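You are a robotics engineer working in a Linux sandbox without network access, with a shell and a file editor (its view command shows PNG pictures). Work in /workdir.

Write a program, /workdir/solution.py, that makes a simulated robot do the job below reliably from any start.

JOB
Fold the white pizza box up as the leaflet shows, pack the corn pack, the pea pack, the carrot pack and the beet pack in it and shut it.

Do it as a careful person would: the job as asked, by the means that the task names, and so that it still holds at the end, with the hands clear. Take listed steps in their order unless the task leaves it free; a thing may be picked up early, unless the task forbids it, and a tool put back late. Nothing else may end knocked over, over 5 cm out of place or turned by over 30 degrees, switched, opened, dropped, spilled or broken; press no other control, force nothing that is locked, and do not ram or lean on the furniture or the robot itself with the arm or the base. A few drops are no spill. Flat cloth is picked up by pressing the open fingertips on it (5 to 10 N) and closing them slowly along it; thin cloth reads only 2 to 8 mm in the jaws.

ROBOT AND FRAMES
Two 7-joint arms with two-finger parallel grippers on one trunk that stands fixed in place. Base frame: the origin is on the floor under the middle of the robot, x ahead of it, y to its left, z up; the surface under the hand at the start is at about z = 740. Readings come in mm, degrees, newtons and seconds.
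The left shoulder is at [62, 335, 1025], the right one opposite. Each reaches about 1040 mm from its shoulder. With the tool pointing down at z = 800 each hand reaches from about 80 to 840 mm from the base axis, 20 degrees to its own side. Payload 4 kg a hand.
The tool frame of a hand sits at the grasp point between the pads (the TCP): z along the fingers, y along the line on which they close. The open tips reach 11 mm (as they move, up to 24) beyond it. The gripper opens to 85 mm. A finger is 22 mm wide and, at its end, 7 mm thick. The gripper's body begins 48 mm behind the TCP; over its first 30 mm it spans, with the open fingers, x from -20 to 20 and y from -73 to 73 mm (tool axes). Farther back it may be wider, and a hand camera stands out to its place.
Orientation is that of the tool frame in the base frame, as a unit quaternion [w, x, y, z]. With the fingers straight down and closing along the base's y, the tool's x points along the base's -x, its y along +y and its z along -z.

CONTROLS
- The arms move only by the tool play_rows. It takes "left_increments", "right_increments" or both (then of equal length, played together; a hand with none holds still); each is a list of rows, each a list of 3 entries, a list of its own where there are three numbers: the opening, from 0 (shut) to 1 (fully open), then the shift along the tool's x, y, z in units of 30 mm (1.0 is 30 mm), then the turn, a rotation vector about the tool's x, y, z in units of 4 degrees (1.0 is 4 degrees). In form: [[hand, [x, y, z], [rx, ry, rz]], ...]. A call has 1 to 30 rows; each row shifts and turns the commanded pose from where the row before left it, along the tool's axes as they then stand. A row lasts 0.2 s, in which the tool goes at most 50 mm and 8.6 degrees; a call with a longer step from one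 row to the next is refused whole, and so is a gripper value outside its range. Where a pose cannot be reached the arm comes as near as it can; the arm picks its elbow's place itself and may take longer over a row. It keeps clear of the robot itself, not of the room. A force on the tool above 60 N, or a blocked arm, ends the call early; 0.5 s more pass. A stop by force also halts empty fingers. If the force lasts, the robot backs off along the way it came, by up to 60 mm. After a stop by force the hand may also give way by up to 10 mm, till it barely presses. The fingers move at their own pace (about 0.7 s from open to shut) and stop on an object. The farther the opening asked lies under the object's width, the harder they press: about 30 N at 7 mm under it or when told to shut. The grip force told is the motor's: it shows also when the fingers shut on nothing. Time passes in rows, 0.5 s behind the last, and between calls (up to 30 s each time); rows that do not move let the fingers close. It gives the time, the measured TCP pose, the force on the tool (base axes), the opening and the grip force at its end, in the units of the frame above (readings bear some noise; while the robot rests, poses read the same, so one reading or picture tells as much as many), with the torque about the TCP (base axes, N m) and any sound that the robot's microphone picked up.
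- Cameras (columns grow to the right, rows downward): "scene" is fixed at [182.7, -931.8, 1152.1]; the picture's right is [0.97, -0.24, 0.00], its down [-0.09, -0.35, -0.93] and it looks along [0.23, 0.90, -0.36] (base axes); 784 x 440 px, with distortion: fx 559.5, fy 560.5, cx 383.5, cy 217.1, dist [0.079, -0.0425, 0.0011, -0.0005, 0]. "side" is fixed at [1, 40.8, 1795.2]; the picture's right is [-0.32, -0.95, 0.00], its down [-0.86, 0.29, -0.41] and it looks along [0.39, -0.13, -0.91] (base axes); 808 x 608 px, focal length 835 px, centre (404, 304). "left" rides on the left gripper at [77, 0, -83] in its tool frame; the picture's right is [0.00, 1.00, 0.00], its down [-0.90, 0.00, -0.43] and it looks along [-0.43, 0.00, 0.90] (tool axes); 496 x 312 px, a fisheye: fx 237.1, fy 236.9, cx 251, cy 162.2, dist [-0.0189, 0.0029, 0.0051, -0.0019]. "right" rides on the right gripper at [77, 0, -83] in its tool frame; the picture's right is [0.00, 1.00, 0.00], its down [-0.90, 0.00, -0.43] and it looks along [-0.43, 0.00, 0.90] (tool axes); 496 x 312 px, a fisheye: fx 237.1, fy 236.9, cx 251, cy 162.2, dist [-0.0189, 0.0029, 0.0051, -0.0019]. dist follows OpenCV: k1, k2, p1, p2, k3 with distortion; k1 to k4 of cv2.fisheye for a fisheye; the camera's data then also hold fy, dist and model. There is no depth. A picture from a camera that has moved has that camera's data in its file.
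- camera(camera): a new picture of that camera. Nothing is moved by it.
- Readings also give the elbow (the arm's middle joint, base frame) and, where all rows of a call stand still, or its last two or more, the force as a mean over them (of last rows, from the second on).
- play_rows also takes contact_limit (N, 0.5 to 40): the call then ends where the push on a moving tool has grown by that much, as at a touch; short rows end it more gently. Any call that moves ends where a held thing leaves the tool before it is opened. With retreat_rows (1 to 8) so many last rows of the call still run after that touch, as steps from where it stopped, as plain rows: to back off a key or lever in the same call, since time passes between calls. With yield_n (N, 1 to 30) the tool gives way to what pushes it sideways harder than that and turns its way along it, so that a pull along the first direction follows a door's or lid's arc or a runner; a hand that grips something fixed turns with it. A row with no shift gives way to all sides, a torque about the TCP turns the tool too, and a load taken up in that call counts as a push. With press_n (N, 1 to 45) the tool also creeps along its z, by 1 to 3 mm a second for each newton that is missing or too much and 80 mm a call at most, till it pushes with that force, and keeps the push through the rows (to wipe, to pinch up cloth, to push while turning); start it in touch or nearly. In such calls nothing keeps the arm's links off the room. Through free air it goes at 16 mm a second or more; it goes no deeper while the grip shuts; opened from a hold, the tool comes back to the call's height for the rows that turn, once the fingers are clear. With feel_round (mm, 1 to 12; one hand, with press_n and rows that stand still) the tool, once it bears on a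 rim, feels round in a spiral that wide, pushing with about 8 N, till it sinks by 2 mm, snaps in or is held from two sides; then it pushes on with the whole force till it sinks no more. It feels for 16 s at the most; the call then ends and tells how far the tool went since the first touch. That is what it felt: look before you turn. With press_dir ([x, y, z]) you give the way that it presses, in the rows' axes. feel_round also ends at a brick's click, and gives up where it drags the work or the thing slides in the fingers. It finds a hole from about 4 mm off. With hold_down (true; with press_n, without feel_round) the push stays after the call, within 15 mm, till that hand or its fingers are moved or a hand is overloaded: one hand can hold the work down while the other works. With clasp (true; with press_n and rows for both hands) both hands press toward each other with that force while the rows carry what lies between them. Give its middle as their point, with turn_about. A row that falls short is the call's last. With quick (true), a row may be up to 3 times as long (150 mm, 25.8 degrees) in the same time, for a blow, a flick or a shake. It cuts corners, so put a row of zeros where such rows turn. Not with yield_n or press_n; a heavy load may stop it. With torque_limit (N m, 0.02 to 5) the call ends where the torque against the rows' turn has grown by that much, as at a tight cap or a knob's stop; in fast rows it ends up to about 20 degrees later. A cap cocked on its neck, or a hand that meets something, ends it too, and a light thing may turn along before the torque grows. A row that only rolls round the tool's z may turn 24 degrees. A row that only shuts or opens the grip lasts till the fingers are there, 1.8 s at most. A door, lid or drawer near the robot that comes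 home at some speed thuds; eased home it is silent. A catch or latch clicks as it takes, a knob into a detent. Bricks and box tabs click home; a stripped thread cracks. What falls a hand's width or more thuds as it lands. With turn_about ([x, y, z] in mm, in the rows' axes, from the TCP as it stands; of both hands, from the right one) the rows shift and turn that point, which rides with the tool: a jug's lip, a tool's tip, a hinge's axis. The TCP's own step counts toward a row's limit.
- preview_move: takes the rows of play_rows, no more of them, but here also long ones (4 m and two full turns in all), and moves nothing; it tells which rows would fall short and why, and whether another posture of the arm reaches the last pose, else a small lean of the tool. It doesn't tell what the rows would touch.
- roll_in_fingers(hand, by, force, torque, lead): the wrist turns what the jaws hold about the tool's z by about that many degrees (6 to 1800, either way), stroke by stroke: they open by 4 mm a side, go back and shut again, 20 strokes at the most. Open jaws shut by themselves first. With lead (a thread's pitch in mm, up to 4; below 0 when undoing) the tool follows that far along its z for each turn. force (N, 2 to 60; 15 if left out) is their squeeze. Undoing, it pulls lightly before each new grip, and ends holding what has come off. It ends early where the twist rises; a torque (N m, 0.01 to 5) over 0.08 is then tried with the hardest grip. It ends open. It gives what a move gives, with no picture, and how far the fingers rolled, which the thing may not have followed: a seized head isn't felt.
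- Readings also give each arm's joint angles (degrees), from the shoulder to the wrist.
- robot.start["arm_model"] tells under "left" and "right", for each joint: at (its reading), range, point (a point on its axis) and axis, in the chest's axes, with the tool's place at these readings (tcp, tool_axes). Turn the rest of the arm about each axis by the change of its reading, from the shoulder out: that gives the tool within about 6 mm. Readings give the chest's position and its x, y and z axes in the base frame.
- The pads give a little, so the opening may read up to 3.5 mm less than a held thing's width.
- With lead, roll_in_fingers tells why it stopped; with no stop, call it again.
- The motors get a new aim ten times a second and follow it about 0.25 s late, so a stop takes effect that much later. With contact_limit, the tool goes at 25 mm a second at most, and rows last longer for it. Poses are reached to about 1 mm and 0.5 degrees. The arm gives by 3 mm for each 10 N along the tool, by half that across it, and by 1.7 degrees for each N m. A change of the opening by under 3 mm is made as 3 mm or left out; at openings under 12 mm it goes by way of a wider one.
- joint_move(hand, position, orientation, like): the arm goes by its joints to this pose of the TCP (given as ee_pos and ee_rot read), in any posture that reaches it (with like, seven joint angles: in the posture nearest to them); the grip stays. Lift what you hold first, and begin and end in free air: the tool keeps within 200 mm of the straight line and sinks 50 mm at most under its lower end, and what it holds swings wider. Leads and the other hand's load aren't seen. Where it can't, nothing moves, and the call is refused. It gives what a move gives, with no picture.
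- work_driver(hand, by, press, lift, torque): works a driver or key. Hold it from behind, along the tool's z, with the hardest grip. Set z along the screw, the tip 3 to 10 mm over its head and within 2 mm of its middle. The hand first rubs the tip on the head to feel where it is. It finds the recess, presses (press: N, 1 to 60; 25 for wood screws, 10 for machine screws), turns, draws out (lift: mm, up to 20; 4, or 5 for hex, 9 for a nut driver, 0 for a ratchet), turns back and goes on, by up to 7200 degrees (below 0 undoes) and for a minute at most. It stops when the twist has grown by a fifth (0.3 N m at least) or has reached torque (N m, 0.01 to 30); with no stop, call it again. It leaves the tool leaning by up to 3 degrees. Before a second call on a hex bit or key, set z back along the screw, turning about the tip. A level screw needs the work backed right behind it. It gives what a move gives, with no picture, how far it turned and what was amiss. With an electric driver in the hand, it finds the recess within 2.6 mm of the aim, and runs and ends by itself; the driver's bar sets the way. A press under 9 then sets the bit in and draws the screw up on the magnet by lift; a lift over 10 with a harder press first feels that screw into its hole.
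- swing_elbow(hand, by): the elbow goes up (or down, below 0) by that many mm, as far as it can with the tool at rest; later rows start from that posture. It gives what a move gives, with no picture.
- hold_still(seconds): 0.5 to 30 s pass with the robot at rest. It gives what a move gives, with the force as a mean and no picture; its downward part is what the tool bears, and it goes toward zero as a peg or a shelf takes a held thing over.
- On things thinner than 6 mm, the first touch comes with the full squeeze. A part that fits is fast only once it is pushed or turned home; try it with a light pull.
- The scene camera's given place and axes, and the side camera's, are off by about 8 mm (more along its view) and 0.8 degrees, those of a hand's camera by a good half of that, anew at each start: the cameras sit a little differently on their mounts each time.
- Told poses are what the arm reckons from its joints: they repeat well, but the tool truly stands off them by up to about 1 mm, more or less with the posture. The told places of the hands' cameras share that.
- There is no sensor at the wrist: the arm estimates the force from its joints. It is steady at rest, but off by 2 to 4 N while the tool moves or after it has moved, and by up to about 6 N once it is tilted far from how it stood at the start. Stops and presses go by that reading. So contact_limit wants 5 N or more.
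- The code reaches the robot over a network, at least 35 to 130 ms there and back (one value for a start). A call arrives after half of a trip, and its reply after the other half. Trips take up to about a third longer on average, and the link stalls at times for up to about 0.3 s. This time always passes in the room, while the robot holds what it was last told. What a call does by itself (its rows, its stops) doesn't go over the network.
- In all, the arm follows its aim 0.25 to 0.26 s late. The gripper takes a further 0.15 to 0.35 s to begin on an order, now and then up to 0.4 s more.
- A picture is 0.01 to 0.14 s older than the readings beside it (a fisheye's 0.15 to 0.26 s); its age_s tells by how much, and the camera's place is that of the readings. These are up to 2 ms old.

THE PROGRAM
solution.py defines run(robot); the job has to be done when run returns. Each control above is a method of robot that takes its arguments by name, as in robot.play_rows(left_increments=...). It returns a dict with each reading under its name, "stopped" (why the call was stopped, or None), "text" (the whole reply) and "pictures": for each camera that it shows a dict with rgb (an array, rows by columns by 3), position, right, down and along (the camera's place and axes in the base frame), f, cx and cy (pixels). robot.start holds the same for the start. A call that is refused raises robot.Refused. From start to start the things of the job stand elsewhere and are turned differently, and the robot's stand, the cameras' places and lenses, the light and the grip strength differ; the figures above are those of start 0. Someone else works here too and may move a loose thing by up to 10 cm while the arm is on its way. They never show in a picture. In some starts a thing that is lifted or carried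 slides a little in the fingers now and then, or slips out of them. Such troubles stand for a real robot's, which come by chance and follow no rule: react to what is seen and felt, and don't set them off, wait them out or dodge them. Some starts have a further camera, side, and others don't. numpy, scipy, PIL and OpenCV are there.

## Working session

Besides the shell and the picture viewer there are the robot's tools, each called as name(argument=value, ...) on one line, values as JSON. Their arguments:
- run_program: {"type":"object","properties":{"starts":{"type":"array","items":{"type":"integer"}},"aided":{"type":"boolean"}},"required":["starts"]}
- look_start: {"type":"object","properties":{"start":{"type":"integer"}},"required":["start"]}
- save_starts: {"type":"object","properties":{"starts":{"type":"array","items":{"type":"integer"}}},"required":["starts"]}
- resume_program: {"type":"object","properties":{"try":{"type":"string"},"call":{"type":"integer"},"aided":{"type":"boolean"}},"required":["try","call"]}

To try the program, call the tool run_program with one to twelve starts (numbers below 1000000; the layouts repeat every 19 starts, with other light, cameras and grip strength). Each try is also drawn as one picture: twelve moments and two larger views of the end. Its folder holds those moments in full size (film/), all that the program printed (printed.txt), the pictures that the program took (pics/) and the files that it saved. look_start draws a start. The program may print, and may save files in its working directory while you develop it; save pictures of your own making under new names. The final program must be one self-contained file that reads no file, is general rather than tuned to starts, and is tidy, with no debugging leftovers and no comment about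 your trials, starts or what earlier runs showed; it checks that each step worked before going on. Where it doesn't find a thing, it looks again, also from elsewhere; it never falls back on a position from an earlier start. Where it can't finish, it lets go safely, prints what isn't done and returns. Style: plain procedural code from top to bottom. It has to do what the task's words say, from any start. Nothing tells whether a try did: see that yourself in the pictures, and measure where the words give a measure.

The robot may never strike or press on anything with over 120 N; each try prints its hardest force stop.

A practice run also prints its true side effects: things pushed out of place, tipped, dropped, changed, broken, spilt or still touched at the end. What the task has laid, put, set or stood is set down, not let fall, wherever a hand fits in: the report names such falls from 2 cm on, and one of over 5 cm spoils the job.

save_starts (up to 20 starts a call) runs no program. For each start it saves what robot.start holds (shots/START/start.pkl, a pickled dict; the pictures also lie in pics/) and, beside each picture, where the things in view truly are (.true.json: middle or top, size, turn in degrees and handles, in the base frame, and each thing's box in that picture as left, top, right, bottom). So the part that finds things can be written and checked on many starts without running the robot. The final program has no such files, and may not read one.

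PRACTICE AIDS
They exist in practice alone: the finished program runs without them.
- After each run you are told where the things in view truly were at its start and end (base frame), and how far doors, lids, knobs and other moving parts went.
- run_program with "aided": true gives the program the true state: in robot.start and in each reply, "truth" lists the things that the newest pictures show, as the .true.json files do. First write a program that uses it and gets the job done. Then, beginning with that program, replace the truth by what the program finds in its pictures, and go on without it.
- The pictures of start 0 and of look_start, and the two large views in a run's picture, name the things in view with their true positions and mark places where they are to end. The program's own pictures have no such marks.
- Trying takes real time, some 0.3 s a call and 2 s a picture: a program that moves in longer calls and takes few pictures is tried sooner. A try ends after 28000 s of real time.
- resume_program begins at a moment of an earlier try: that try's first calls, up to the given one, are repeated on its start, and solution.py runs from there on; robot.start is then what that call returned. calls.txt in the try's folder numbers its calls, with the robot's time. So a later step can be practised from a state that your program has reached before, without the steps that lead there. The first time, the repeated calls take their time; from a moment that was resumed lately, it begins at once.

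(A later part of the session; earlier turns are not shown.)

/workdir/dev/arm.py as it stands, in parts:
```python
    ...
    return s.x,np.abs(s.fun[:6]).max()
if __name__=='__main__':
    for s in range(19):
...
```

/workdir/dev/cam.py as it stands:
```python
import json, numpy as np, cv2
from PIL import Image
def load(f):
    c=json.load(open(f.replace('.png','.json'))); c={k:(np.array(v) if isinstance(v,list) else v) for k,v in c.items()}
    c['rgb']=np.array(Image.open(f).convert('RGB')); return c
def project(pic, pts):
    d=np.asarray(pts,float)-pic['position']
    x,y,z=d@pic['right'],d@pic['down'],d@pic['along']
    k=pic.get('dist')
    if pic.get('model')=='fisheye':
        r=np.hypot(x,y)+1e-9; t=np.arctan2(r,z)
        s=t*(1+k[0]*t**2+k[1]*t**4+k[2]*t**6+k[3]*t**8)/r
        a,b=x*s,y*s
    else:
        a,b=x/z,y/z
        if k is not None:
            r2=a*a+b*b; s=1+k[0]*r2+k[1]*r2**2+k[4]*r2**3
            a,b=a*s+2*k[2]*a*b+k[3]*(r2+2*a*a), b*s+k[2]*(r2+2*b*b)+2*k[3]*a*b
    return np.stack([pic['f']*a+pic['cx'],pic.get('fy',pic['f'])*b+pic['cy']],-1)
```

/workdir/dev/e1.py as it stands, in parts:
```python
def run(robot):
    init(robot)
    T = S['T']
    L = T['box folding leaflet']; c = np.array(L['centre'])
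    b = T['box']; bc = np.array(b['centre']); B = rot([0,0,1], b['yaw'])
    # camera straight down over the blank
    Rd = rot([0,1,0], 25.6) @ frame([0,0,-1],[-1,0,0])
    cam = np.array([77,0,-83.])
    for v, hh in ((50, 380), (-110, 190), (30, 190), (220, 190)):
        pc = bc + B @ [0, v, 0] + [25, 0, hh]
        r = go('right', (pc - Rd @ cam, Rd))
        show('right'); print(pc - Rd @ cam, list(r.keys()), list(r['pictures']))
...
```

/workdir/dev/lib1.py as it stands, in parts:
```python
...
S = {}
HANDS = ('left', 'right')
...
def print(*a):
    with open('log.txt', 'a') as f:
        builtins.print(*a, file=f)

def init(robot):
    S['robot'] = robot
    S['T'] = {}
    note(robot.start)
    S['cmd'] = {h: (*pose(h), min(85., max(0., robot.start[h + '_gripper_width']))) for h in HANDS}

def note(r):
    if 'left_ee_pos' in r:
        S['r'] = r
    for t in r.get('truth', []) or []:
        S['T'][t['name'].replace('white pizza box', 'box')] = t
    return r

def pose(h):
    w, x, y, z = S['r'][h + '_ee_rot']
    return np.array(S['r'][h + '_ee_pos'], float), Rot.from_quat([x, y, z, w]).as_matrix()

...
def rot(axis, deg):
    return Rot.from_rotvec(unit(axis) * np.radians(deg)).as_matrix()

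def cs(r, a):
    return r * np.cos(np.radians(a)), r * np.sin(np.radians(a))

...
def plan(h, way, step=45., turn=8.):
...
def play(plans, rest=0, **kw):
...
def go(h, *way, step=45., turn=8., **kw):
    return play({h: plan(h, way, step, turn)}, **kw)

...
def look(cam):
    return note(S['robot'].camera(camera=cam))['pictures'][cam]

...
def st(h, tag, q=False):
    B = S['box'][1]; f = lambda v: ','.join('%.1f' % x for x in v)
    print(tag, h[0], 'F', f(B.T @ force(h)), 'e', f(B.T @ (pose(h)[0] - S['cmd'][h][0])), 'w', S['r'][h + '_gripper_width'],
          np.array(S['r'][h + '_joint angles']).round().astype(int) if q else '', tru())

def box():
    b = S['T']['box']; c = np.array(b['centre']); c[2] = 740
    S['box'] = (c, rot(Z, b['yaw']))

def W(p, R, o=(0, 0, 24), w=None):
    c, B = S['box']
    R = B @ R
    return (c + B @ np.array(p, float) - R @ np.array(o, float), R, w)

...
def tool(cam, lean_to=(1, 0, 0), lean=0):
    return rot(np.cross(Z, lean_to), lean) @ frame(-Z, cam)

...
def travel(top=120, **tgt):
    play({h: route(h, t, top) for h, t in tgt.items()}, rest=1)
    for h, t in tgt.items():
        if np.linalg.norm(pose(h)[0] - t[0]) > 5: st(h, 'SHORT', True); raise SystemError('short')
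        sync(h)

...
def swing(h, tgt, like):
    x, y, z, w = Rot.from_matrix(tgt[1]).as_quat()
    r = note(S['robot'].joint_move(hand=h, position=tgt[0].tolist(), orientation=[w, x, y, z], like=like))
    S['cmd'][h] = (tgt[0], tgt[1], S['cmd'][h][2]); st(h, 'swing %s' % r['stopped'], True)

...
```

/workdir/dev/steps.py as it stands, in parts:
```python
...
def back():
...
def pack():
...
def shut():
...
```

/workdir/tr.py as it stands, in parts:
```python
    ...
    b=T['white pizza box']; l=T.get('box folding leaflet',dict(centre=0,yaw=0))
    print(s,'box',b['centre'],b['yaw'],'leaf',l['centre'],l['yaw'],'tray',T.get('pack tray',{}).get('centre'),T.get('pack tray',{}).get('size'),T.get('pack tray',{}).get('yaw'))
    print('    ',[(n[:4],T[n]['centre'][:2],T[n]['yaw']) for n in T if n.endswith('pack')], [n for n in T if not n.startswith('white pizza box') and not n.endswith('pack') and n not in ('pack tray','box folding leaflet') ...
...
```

```bash
cd /workdir; ./lg; ./sc 12 4 1
```

```text
swing None l F 0.1,-1.2,-2.2 e -0.2,0.0,-0.3 w 0.0 [ 18  27  15 122 -66  53  49] RS=89 LF=90 FW=89 WT=86 IW=93 LW=97 RW=96 FL=57 box=406,-48,742/179/0
hold l F 3.0,-6.1,24.3 e -0.2,1.0,12.5 w 0.0 [ 20  40  10 124 -84  46  65] LS=89 FW=90 WT=87 box=406,-48,741/179/0
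[316.8, 242.2, 1346.1] [ -0.1 -77.8  54.5]
pinch r F -0.8,1.9,-0.2 e -0.5,-0.1,0.5 w 3.2  WT=88 FL=65
lift1 r F -4.4,4.4,1.7 e 0.4,0.0,0.5 w 2.8  LID=32 FL=55
lifted r F -3.4,3.7,-0.6 e 0.3,-0.1,0.3 w 3.2 [ 22  38 -36  90  39  97 -69] IW=92 LID=36 FL=52 box=406,-48,742/179/0
let go r F -1.9,0.3,0.5 e -0.2,-0.7,-0.0 w 32.0  LID=15 FL=55 box=407,-48,741/179/0
under r F -0.3,-1.6,0.4 e 0.0,0.0,0.0 w 0.0 [-63  55 -31 104 -16  59 -42] WT=89 LID=14
b45 r F -2.0,0.7,0.5 e 0.5,0.1,0.5 w 0.0  LID=34 box=407,-48,742/179/0
b74 r F -0.2,1.3,1.7 e 0.9,0.0,-0.6 w 0.0  IW=91 LID=35 box=407,-48,741/179/0
rel r F -1.1,-3.3,1.2 e 0.9,0.1,0.1 w 0.0  LID=16
b50 r F -0.8,-0.2,1.0 e 0.4,0.0,-0.1 w 0.0  LB=87 RB=88 BW=53 LID=20
b90 r F 0.4,5.1,1.0 e 0.3,1.2,-0.4 w 0.0  LB=90 RB=90 BW=90 LID=33 box=407,-48,742/179/0
up r F -1.4,5.6,0.3 e 0.3,1.4,0.2 w 0.0 [  19   28   -5  118  -14   30 -102] LID=39
holder l F 1.3,-5.2,23.7 e -0.9,1.5,12.0 w 0.0  
rel r F -1.1,-2.8,0.5 e 0.2,0.7,0.4 w 0.0  LID=18 box=407,-48,741/179/0
rel r F -0.9,-0.0,-0.4 e 0.0,0.0,0.0 w 85.1  WT=90
--- 391.5
swing None l F 1.0,-1.2,-1.5 e -0.3,0.4,0.2 w 0.0 [ 31  26  -6 103   3  50 -37] RB=88 FW=89 WT=89 IW=90 LID=17 box=406,-45,741/179/0
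grip 17.5 l F 0.5,-0.6,-0.9 e -0.3,-0.0,-0.6 w 46.7 [ 20  31  -2 134   4  15 -28] LB=86 BW=38
down l F 0.2,-1.2,1.3 e 0.2,-0.8,0.8 w 46.7  
up l F 0.6,-1.7,-1.9 e -0.1,-0.4,0.1 w 53.1  
grip 17.6 l F -0.2,-1.3,-0.3 e 0.2,-0.1,-0.3 w 46.7 [ 31  33  -4 128   6  20 -36] 
down l F -0.2,-1.7,2.7 e 0.0,0.1,0.9 w 46.7  
up l F 1.3,-1.2,-0.5 e 0.5,-0.3,0.1 w 53.1  
grip 17.6 l F -0.3,-1.0,-0.8 e 0.7,0.6,0.3 w 46.7 [ 13  36  -5 117   6  27 -17] 
down l F 0.8,-1.9,1.5 e -0.6,0.7,1.6 w 46.7  
up l F 0.4,-0.7,-1.1 e -0.3,0.5,1.1 w 53.1  
grip 17.1 l F 0.8,0.3,-0.9 e 0.3,0.5,-0.4 w 47.1 [ 25  38  -2 112   2  30 -30] 
down l F 0.3,-1.9,1.7 e 0.0,-0.1,0.6 w 47.1  
up l F 0.2,-0.5,-1.5 e 0.3,-0.3,0.1 w 53.1  
swing None l F -1.2,-3.0,-1.6 e -0.1,-0.4,0.2 w 0.0 [ 18  27  16 122 -66  54  50] 
--- 452.1
bw l F -1.2,-3.9,-3.8 e -0.5,-0.8,-0.1 w 0.0  LB=90 RB=90 BW=90 LID=26 box=406,-42,742/179/0
bw r F -0.6,1.9,0.0 e -0.8,-0.3,0.1 w 85.6  
  lead [ -0.4 -89.8  43.9] front [-0.9 79.7 66.2] rear [ -0.9 148.4  16.1]
t68 l F -0.8,-4.2,-2.8 e -0.4,-0.3,0.4 w 0.0  FW=90 LID=65 box=406,-42,741/179/0
t68 r F -0.0,2.8,0.5 e -0.9,0.1,0.8 w 86.0  
  lead [ -0.3 -89.3  44.4] front [-1.  15.2 82.6] rear [-0.8 88.  38.7]
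pushed l F 0.8,-4.9,-1.3 e -0.5,-1.6,-0.3 w 0.0  LB=89 RB=89 FW=89 BW=85 LID=70 FL=105 box=406,-41,741/179/0
pushed r F 0.3,3.9,2.8 e -1.0,0.3,1.9 w 86.5  
  lead [ -0.5 -67.6  87.7] front [-1.1 15.5 83.9] rear [-0.9 88.1 39.7]
in l F 0.5,-4.9,-2.0 e -0.1,-2.2,-0.4 w 0.0  BW=86 LID=79 LW=96 FL=117 box=406,-42,741/179/0
in r F 0.1,3.0,6.1 e -1.3,0.5,2.7 w 86.5  
  lead [ -0.1 -68.2  59.6] front [-1.4  8.6 70.3] rear [-1.4 88.2 40.3]
off l F -0.8,-2.1,-1.3 e -0.1,-0.5,0.1 w 0.0  BW=87 LID=80 FL=92
off r F -1.0,2.3,3.3 e -1.2,0.5,1.2 w 86.0  
  lead [ -0.1 -55.6 100.1] front [-1.3  8.6 68.5] rear [-1.2 88.3 39. ]
home l F 0.2,-1.7,1.8 e 0.1,-1.0,0.9 w 0.0  LB=90 RB=90 BW=88 LID=94 FL=86
home r F -1.2,1.1,1.4 e -1.0,-0.0,0.8 w 85.1  
  lead [  0.1 -56.   53. ] front [-1.1  8.1 68. ] rear [-1.  87.9 38.7]
free l F 0.8,-1.6,0.1 e 0.1,-1.1,0.6 w 0.0  LS=90 RS=90
free r F -0.8,-0.3,0.8 e -1.1,0.3,0.5 w 85.1  
  lead [  0.1 -56.1  52.7] front [ -1.2  56.6 145.2] rear [ -1.  140.3 130.5]
free l F -0.9,-1.5,-1.2 e 0.2,-0.8,0.9 w 0.0  
free r F -0.7,0.8,0.1 e -1.2,0.1,0.2 w 85.1  
  lead [   0.  -130.8  130.9] front [ -1.4  56.4 144.9] rear [ -1.2 140.1 130.2]
end r F -0.7,0.9,0.1 e -1.2,0.1,0.1 w 85.1  
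end r F -0.8,0.8,0.1 e -1.2,0.1,0.1 w 85.1  
end r F -0.8,0.8,0.1 e -1.2,0.1,0.1 w 85.1  
end r F -0.8,0.8,0.1 e -1.2,0.1,0.1 w 85.1  
```

View /workdir/a.png

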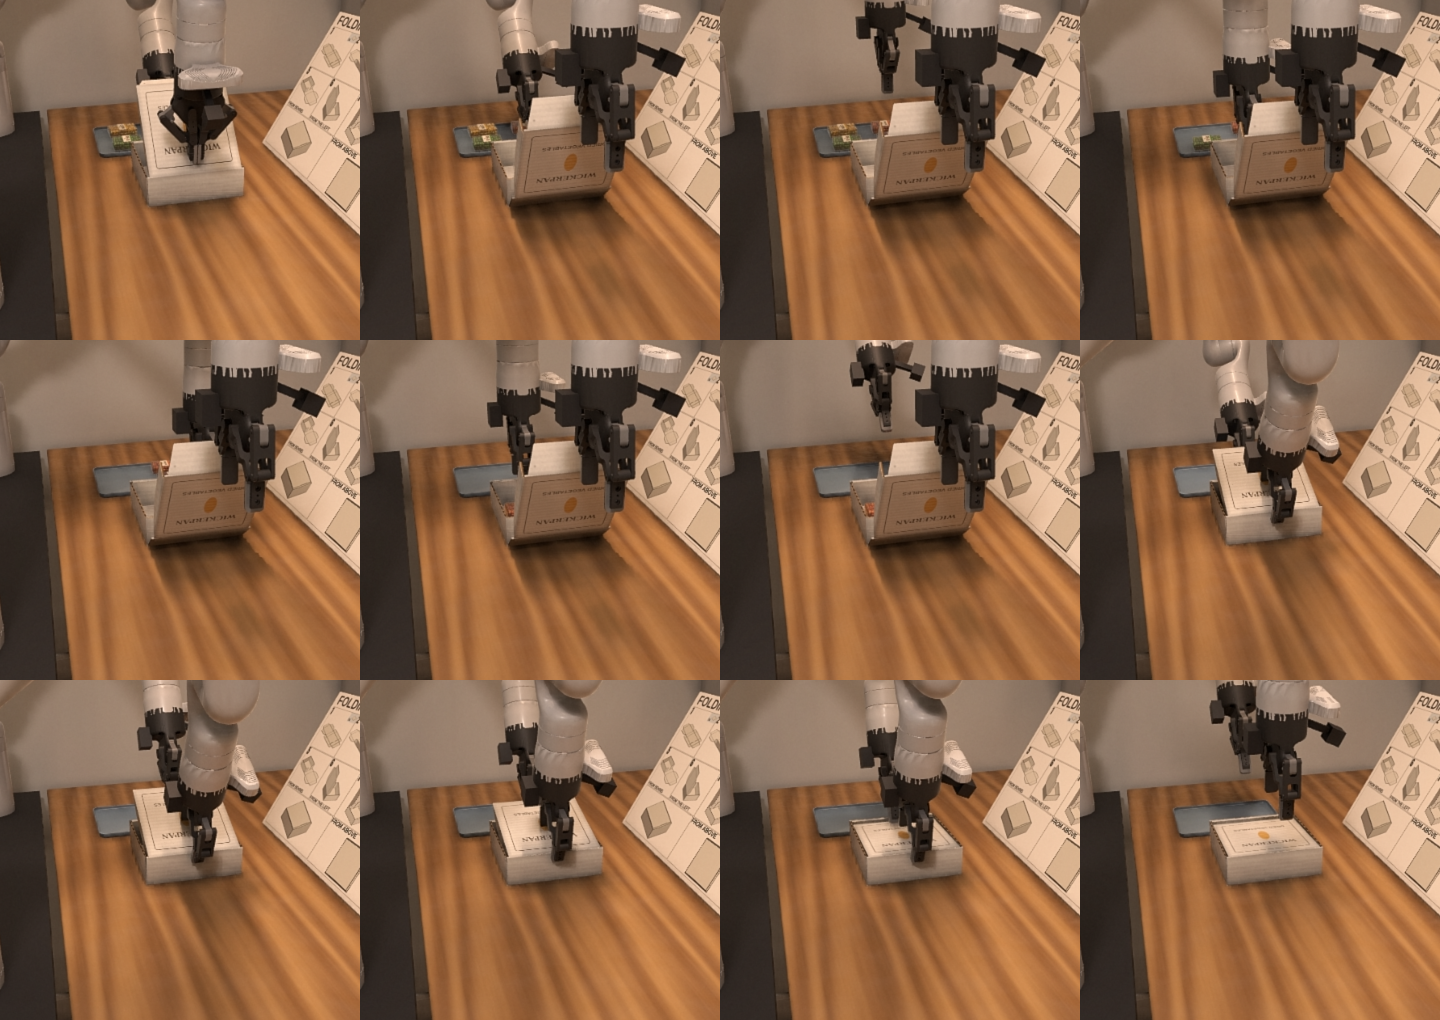

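```bash
cd /workdir; cp dev/steps.py dev/steps_ok033.py
cat > dev/lay.py <<'E'
import sys; sys.path.insert(0,'/workdir/dev')
from cam import *
import glob
def truth(s):
    T={}
    for f in glob.glob(f'/workdir/shots/{s}/pics/*.true.json'):
        for t in json.load(open(f))['things']: T[t['name']]=t
    return T
if __name__=='__main__':
    xs=np.arange(760,100,-3.); ys=np.arange(480,-660,-3.)
    Y,X=np.meshgrid(ys,xs); P=np.stack([X,Y,0*X+741],-1); out=[]
    for s in range(19):
        f=f'/workdir/shots/{s}/pics/000_scene.png'; p=load(f); m=project(p,P).astype(np.float32)
        o=cv2.remap(p['rgb'],m[...,0],m[...,1],cv2.INTER_LINEAR); cv2.putText(o,str(s),(3,16),0,.6,(255,255,0),2)
        for x in range(200,800,100):
            for y in range(-600,500,100): cv2.circle(o,(int((480-y)/3),int((760-x)/3)),2 if (x,y)==(400,0) else 1,(0,0,255),-1)
        out.append(o); T=truth(s); g=lambda n:(np.round(T[n]['centre']).astype(int).tolist(),int(T[n]['yaw'])%360) if n in T else None
        print(s,g('white pizza box'),g('pack tray'),g('box folding leaflet'),T['white pizza box']['size'],T['corn pack']['size'],len(glob.glob(f'/workdir/shots/{s}/pics/*.png')))
    out.append(0*o)
    Image.fromarray(np.vstack([np.hstack(out[i:i+4]) for i in range(0,20,4)])).save('/workdir/a.png')
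E
python3 dev/lay.py
```

```text
0 ([387, -125, 741], 187) None ([701, -128, 873], 269) [163.0, 173.0, 3.0] [47.0, 61.0, 18.0] 4
1 ([394, -196, 741], 175) ([371, 231, 745], 52) ([699, -209, 873], 287) [163.0, 173.0, 3.0] [47.0, 61.0, 18.0] 4
2 ([448, -135, 741], 141) ([446, 179, 745], 95) ([763, -211, 873], 262) [163.0, 173.0, 3.0] [47.0, 61.0, 18.0] 4
3 ([442, -176, 741], 210) ([394, 218, 745], 242) None [163.0, 173.0, 3.0] [47.0, 61.0, 18.0] 4
4 ([426, -132, 741], 191) ([430, 218, 745], 18) None [163.0, 173.0, 3.0] [47.0, 61.0, 18.0] 4
5 ([419, -124, 741], 193) ([363, 267, 745], 355) None [163.0, 173.0, 3.0] [47.0, 61.0, 18.0] 4
6 ([337, -162, 741], 178) ([357, 272, 745], 198) ([643, -182, 873], 275) [163.0, 173.0, 3.0] [47.0, 61.0, 18.0] 4
7 ([341, -147, 741], 180) ([360, 213, 745], 68) None [163.0, 173.0, 3.0] [47.0, 61.0, 18.0] 4
8 ([462, -112, 741], 147) ([480, 226, 745], 4) None [163.0, 173.0, 3.0] [47.0, 61.0, 18.0] 4
9 ([350, -94, 741], 195) None ([660, -98, 873], 281) [163.0, 173.0, 3.0] [47.0, 61.0, 18.0] 4
10 ([355, -150, 741], 183) ([363, 187, 745], 355) ([694, -229, 873], 276) [163.0, 173.0, 3.0] [47.0, 61.0, 18.0] 4
11 ([415, -205, 741], 161) ([347, 171, 745], 251) ([686, -164, 873], 264) [163.0, 173.0, 3.0] [47.0, 61.0, 18.0] 4
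12 ([334, -168, 741], 187) ([386, 198, 745], 151) ([729, -208, 873], 271) [163.0, 173.0, 3.0] [47.0, 61.0, 18.0] 4
13 ([343, -165, 741], 176) ([383, 218, 745], 72) ([669, -239, 873], 253) [163.0, 173.0, 3.0] [47.0, 61.0, 18.0] 4
14 ([483, -72, 741], 180) None ([762, -56, 873], 253) [163.0, 173.0, 3.0] [47.0, 61.0, 18.0] 4
15 ([423, -194, 741], 179) ([389, 129, 745], 90) ([705, -169, 873], 264) [163.0, 173.0, 3.0] [47.0, 61.0, 18.0] 4
16 ([458, -164, 741], 172) ([427, 177, 745], 90) ([698, -111, 873], 269) [163.0, 173.0, 3.0] [47.0, 61.0, 18.0] 4
17 ([424, -173, 741], 174) ([449, 209, 745], 205) None [163.0, 173.0, 3.0] [47.0, 61.0, 18.0] 4
18 ([432, -139, 741], 166) ([457, 234, 745], 174) None [163.0, 173.0, 3.0] [47.0, 61.0, 18.0] 4
```

View /workdir/a.png

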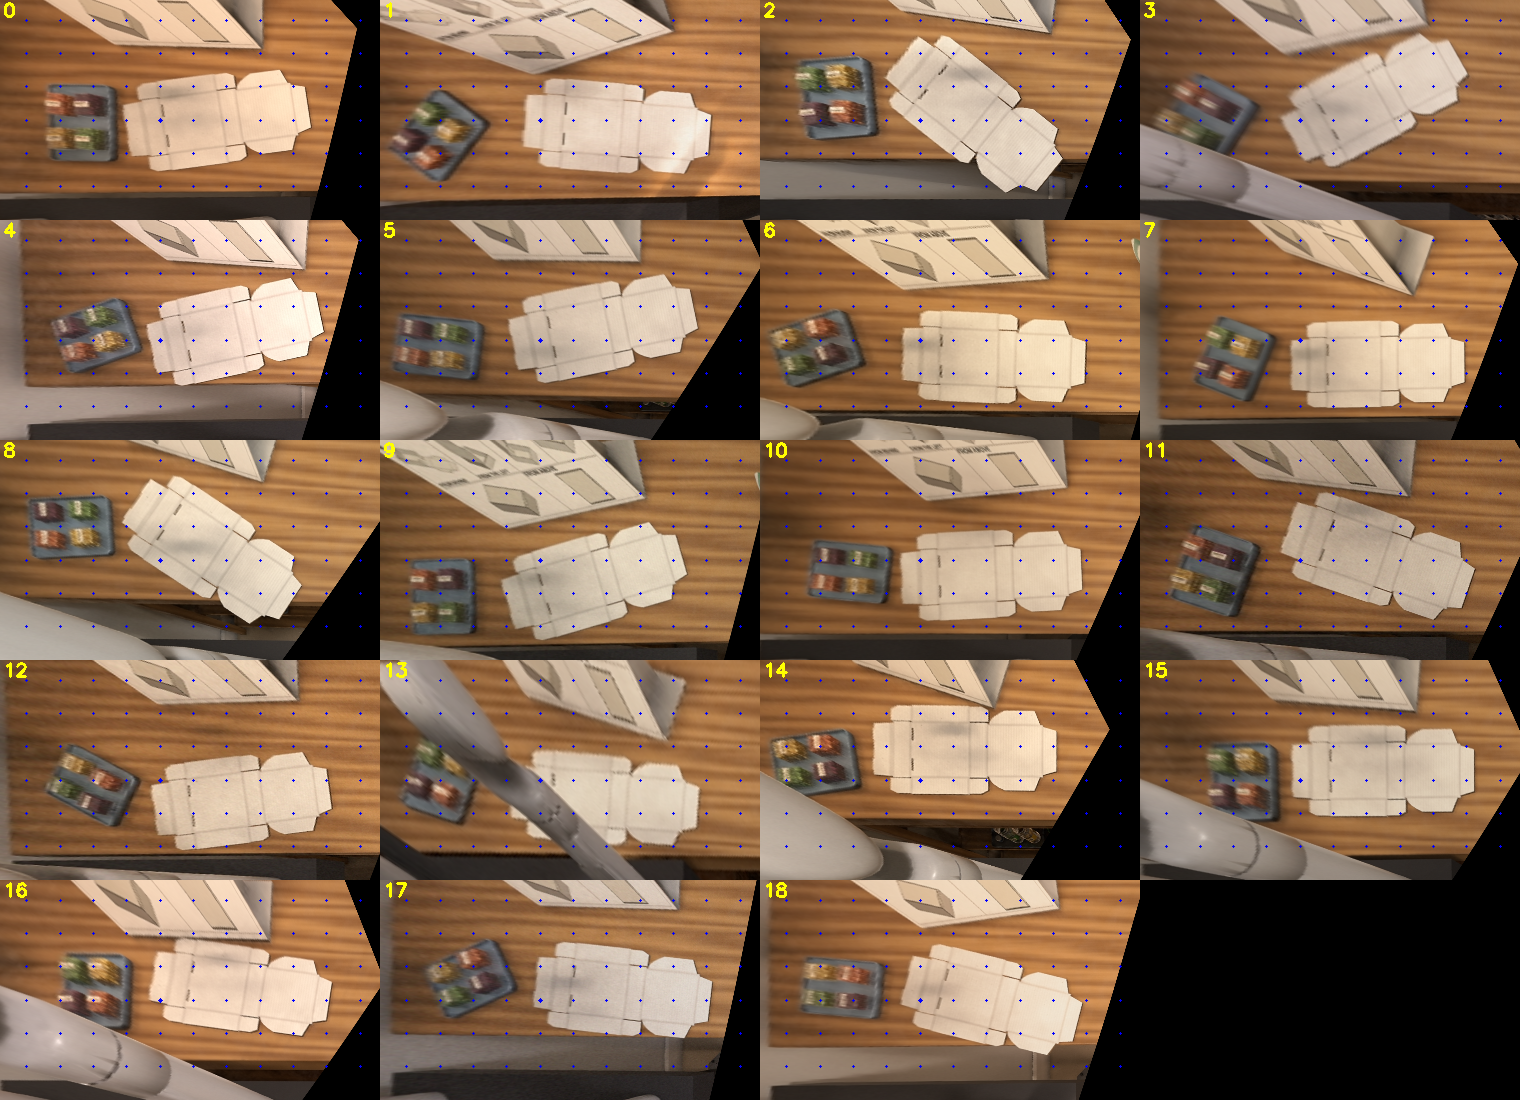

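```bash
cd /workdir; python3 - <<'E'
import pickle,numpy as np
for s in range(19):
    d=pickle.load(open(f'/workdir/shots/{s}/start.pkl','rb'))
    print(s,*[' '.join(map(str,np.r_[d[h+'_ee_pos'],d[h+'_joint angles'],d[h+'_elbow'][1]].round().astype(int)))+' |' for h in ('left','right')], np.round(d['left_ee_rot'],1), list(d['pictures']))
print({k:(v if k!='rgb' else v.shape) for k,v in d['pictures']['left'].items()})
print(d['arm_model']['left']['range'])
E
```

```text
0 574 414 1002 24 42 67 74 -38 87 -142 222 | 451 -90 1041 12 24 -30 80 12 79 138 -302 | [ 0. -0.  1.  0.] ['scene', 'right', 'left', 'side']
1 457 295 1049 -20 16 -32 90 8 76 166 373 | 535 -96 981 10 36 -29 73 17 75 141 -292 | [0. 0. 1. 0.] ['scene', 'right', 'left', 'side']
2 539 321 1001 27 28 41 84 -19 75 -164 245 | 513 -179 1044 -8 30 -46 76 21 83 144 -368 | [0. 0. 1. 0.] ['scene', 'right', 'left', 'side']
3 472 270 1019 -19 20 -38 91 13 72 159 384 | 441 -130 1055 1 21 -38 84 13 80 140 -333 | [ 0.  0.  1. -0.] ['scene', 'right', 'left', 'side']
4 476 262 1041 -22 22 -45 87 16 77 156 393 | 450 -95 1045 10 24 -32 80 13 79 138 -308 | [0. 0. 1. 0.] ['scene', 'right', 'left', 'side']
5 468 418 1066 32 22 65 87 -20 84 -146 251 | 373 -48 1066 33 16 -12 84 3 80 135 -272 | [0. 0. 1. 0.] ['scene', 'right', 'left', 'side']
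6 416 469 1076 20 12 52 91 -10 81 -147 306 | 374 -39 1054 38 17 -7 85 2 78 135 -260 | [0. 0. 1. 0.] ['scene', 'right', 'left', 'side']
7 488 394 1064 16 18 34 84 -10 81 -161 300 | 375 -30 1018 39 19 -6 89 2 72 135 -247 | [0. 0. 1. 0.] ['scene', 'right', 'left', 'side']
8 523 354 996 20 26 35 87 -15 72 -163 272 | 445 -120 1060 4 22 -36 82 12 81 140 -325 | [0. 0. 1. 0.] ['scene', 'right', 'left', 'side']
9 432 454 1083 31 18 68 89 -16 84 -143 270 | 376 -15 1044 43 19 -2 83 1 77 135 -239 | [ 0. -0.  1. -0.] ['scene', 'right', 'left', 'side']
10 470 273 1048 -23 20 -44 88 14 78 158 392 | 522 -151 1019 -2 32 -40 76 20 79 143 -345 | [0. 0. 1. 0.] ['scene', 'right', 'left', 'side']
11 479 258 1016 -18 22 -39 90 15 73 156 384 | 500 -213 1026 -19 31 -57 83 26 80 142 -409 | [0. 0. 1. 0.] ['scene', 'right', 'left', 'side']
12 463 284 1048 57 26 77 92 -26 83 -159 176 | 518 -165 1012 -5 32 -42 78 21 78 143 -356 | [ 0. -0.  1.  0.] ['scene', 'right', 'left', 'side']
13 479 256 1015 -21 24 -45 90 17 74 154 396 | 518 -162 1014 -4 32 -41 78 20 78 143 -352 | [ 0. -0.  1.  0.] ['scene', 'right', 'left', 'side']
14 456 439 1058 7 15 30 89 -8 79 -156 322 | 532 -110 984 5 36 -36 74 21 76 139 -315 | [ 0. -0.  1. -0.] ['scene', 'right', 'left', 'side']
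15 493 227 1033 -6 22 -28 84 11 76 157 352 | 483 -249 1043 -32 33 -72 85 32 84 140 -457 | [0. 0. 1. 0.] ['scene', 'right', 'left', 'side']
16 504 373 1021 29 25 53 88 -20 77 -154 247 | 515 -175 1046 -8 31 -46 75 22 83 144 -366 | [0. 0. 1. 0.] ['scene', 'right', 'left', 'side']
17 473 266 1061 -30 24 -58 85 20 82 152 420 | 450 -94 1057 19 21 -18 79 7 80 143 -287 | [-0.  0.  1. -0.] ['scene', 'right', 'left', 'side']
18 555 408 1013 20 34 52 77 -26 82 -149 254 | 455 -62 1024 24 25 -16 79 7 77 140 -264 | [0. 0. 1. 0.] ['scene', 'right', 'left', 'side']
{'position': array([ 477.3,  408.5, 1096.6]), 'right': array([3.e-04, 1.e+00, 2.e-04]), 'down': array([ 9.023e-01, -3.000e-04,  4.312e-01]), 'along': array([ 4.312e-01,  1.000e-04, -9.023e-01]), 'f': 237.1, 'cx': 251.0, 'cy': 162.2, 'fy': 236.9, 'dist': array([-0.0189,  0.0029,  0.0051, -0.0019]), 'model': 'fisheye', 'age_s': 0.242, 'rgb': (312, 496, 3)}
[[-175.0, 175.0], [-126.0, 126.0], [-175.0, 175.0], [2.0, 145.0], [-175.0, 175.0], [-117.0, 117.0], [-175.0, 175.0]]
```

```bash
cd /workdir/dev; cat > e8.py <<'E'

def run(robot):
    init(robot); box()
    mid = W([0, 75, 0], np.eye(3), (0, 0, 0))[0]; mid[0] = 420
    def view(h, az, z, lean=0):
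        x = np.r_[cs(1, az), 0]
        return (mid + [0, 160 if h == 'left' else -160, z] - 15 * x, tool(x, -x, lean), 85)
    p, R = pose('left'); go('left', (np.r_[450, min(p[1], 260), 1040], R, None))
    swing('right', view('right', 0, 280), [5, 15, 0, 100, 0, 65, -5])
    swing('left', view('left', 0, 280), [35, 20, 0, 95, 0, 65, -35])
    for k in ((0, 280), (-85, 150), (0, 120, 25), (80, 150)):
        play({h: plan(h, [view(h, *k)]) for h in HANDS}, rest=2)
        for h in HANDS: look(h); st(h, 'view', True)
    look('scene')
    spot = lambda z: dict(left=W([0, -50, z], tool(-U), w=0), right=W([-40, 200, z], tool(-U), w=0))
    travel(100, **spot(10))
    play({h: plan(h, [t], 5) for h, t in spot(0).items()}, rest=1)
    for h in HANDS: st(h, 'press', True)
    c, B = S['box']; a = np.degrees(np.arctan2(B[1, 0], B[0, 0])) % 360
    goal = np.array([430 if c[0] > 400 else 390, c[1] - 20, 740]); way = []
    for f in np.linspace(0, 1, 15):
        S['box'] = (c + f * (goal - c), rot(Z, a + f * (180 - a))); way.append(spot(0))
    play({h: [w[h] for w in way] for h in HANDS}, rest=1)
    for h in HANDS: st(h, 'dragged %s' % goal, True)
    travel(100, **spot(120))
    for h in HANDS: look(h)
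    st(h, 'end')
E
cat lib1.py e8.py > ../solution.py
```

```text
(no output)
```

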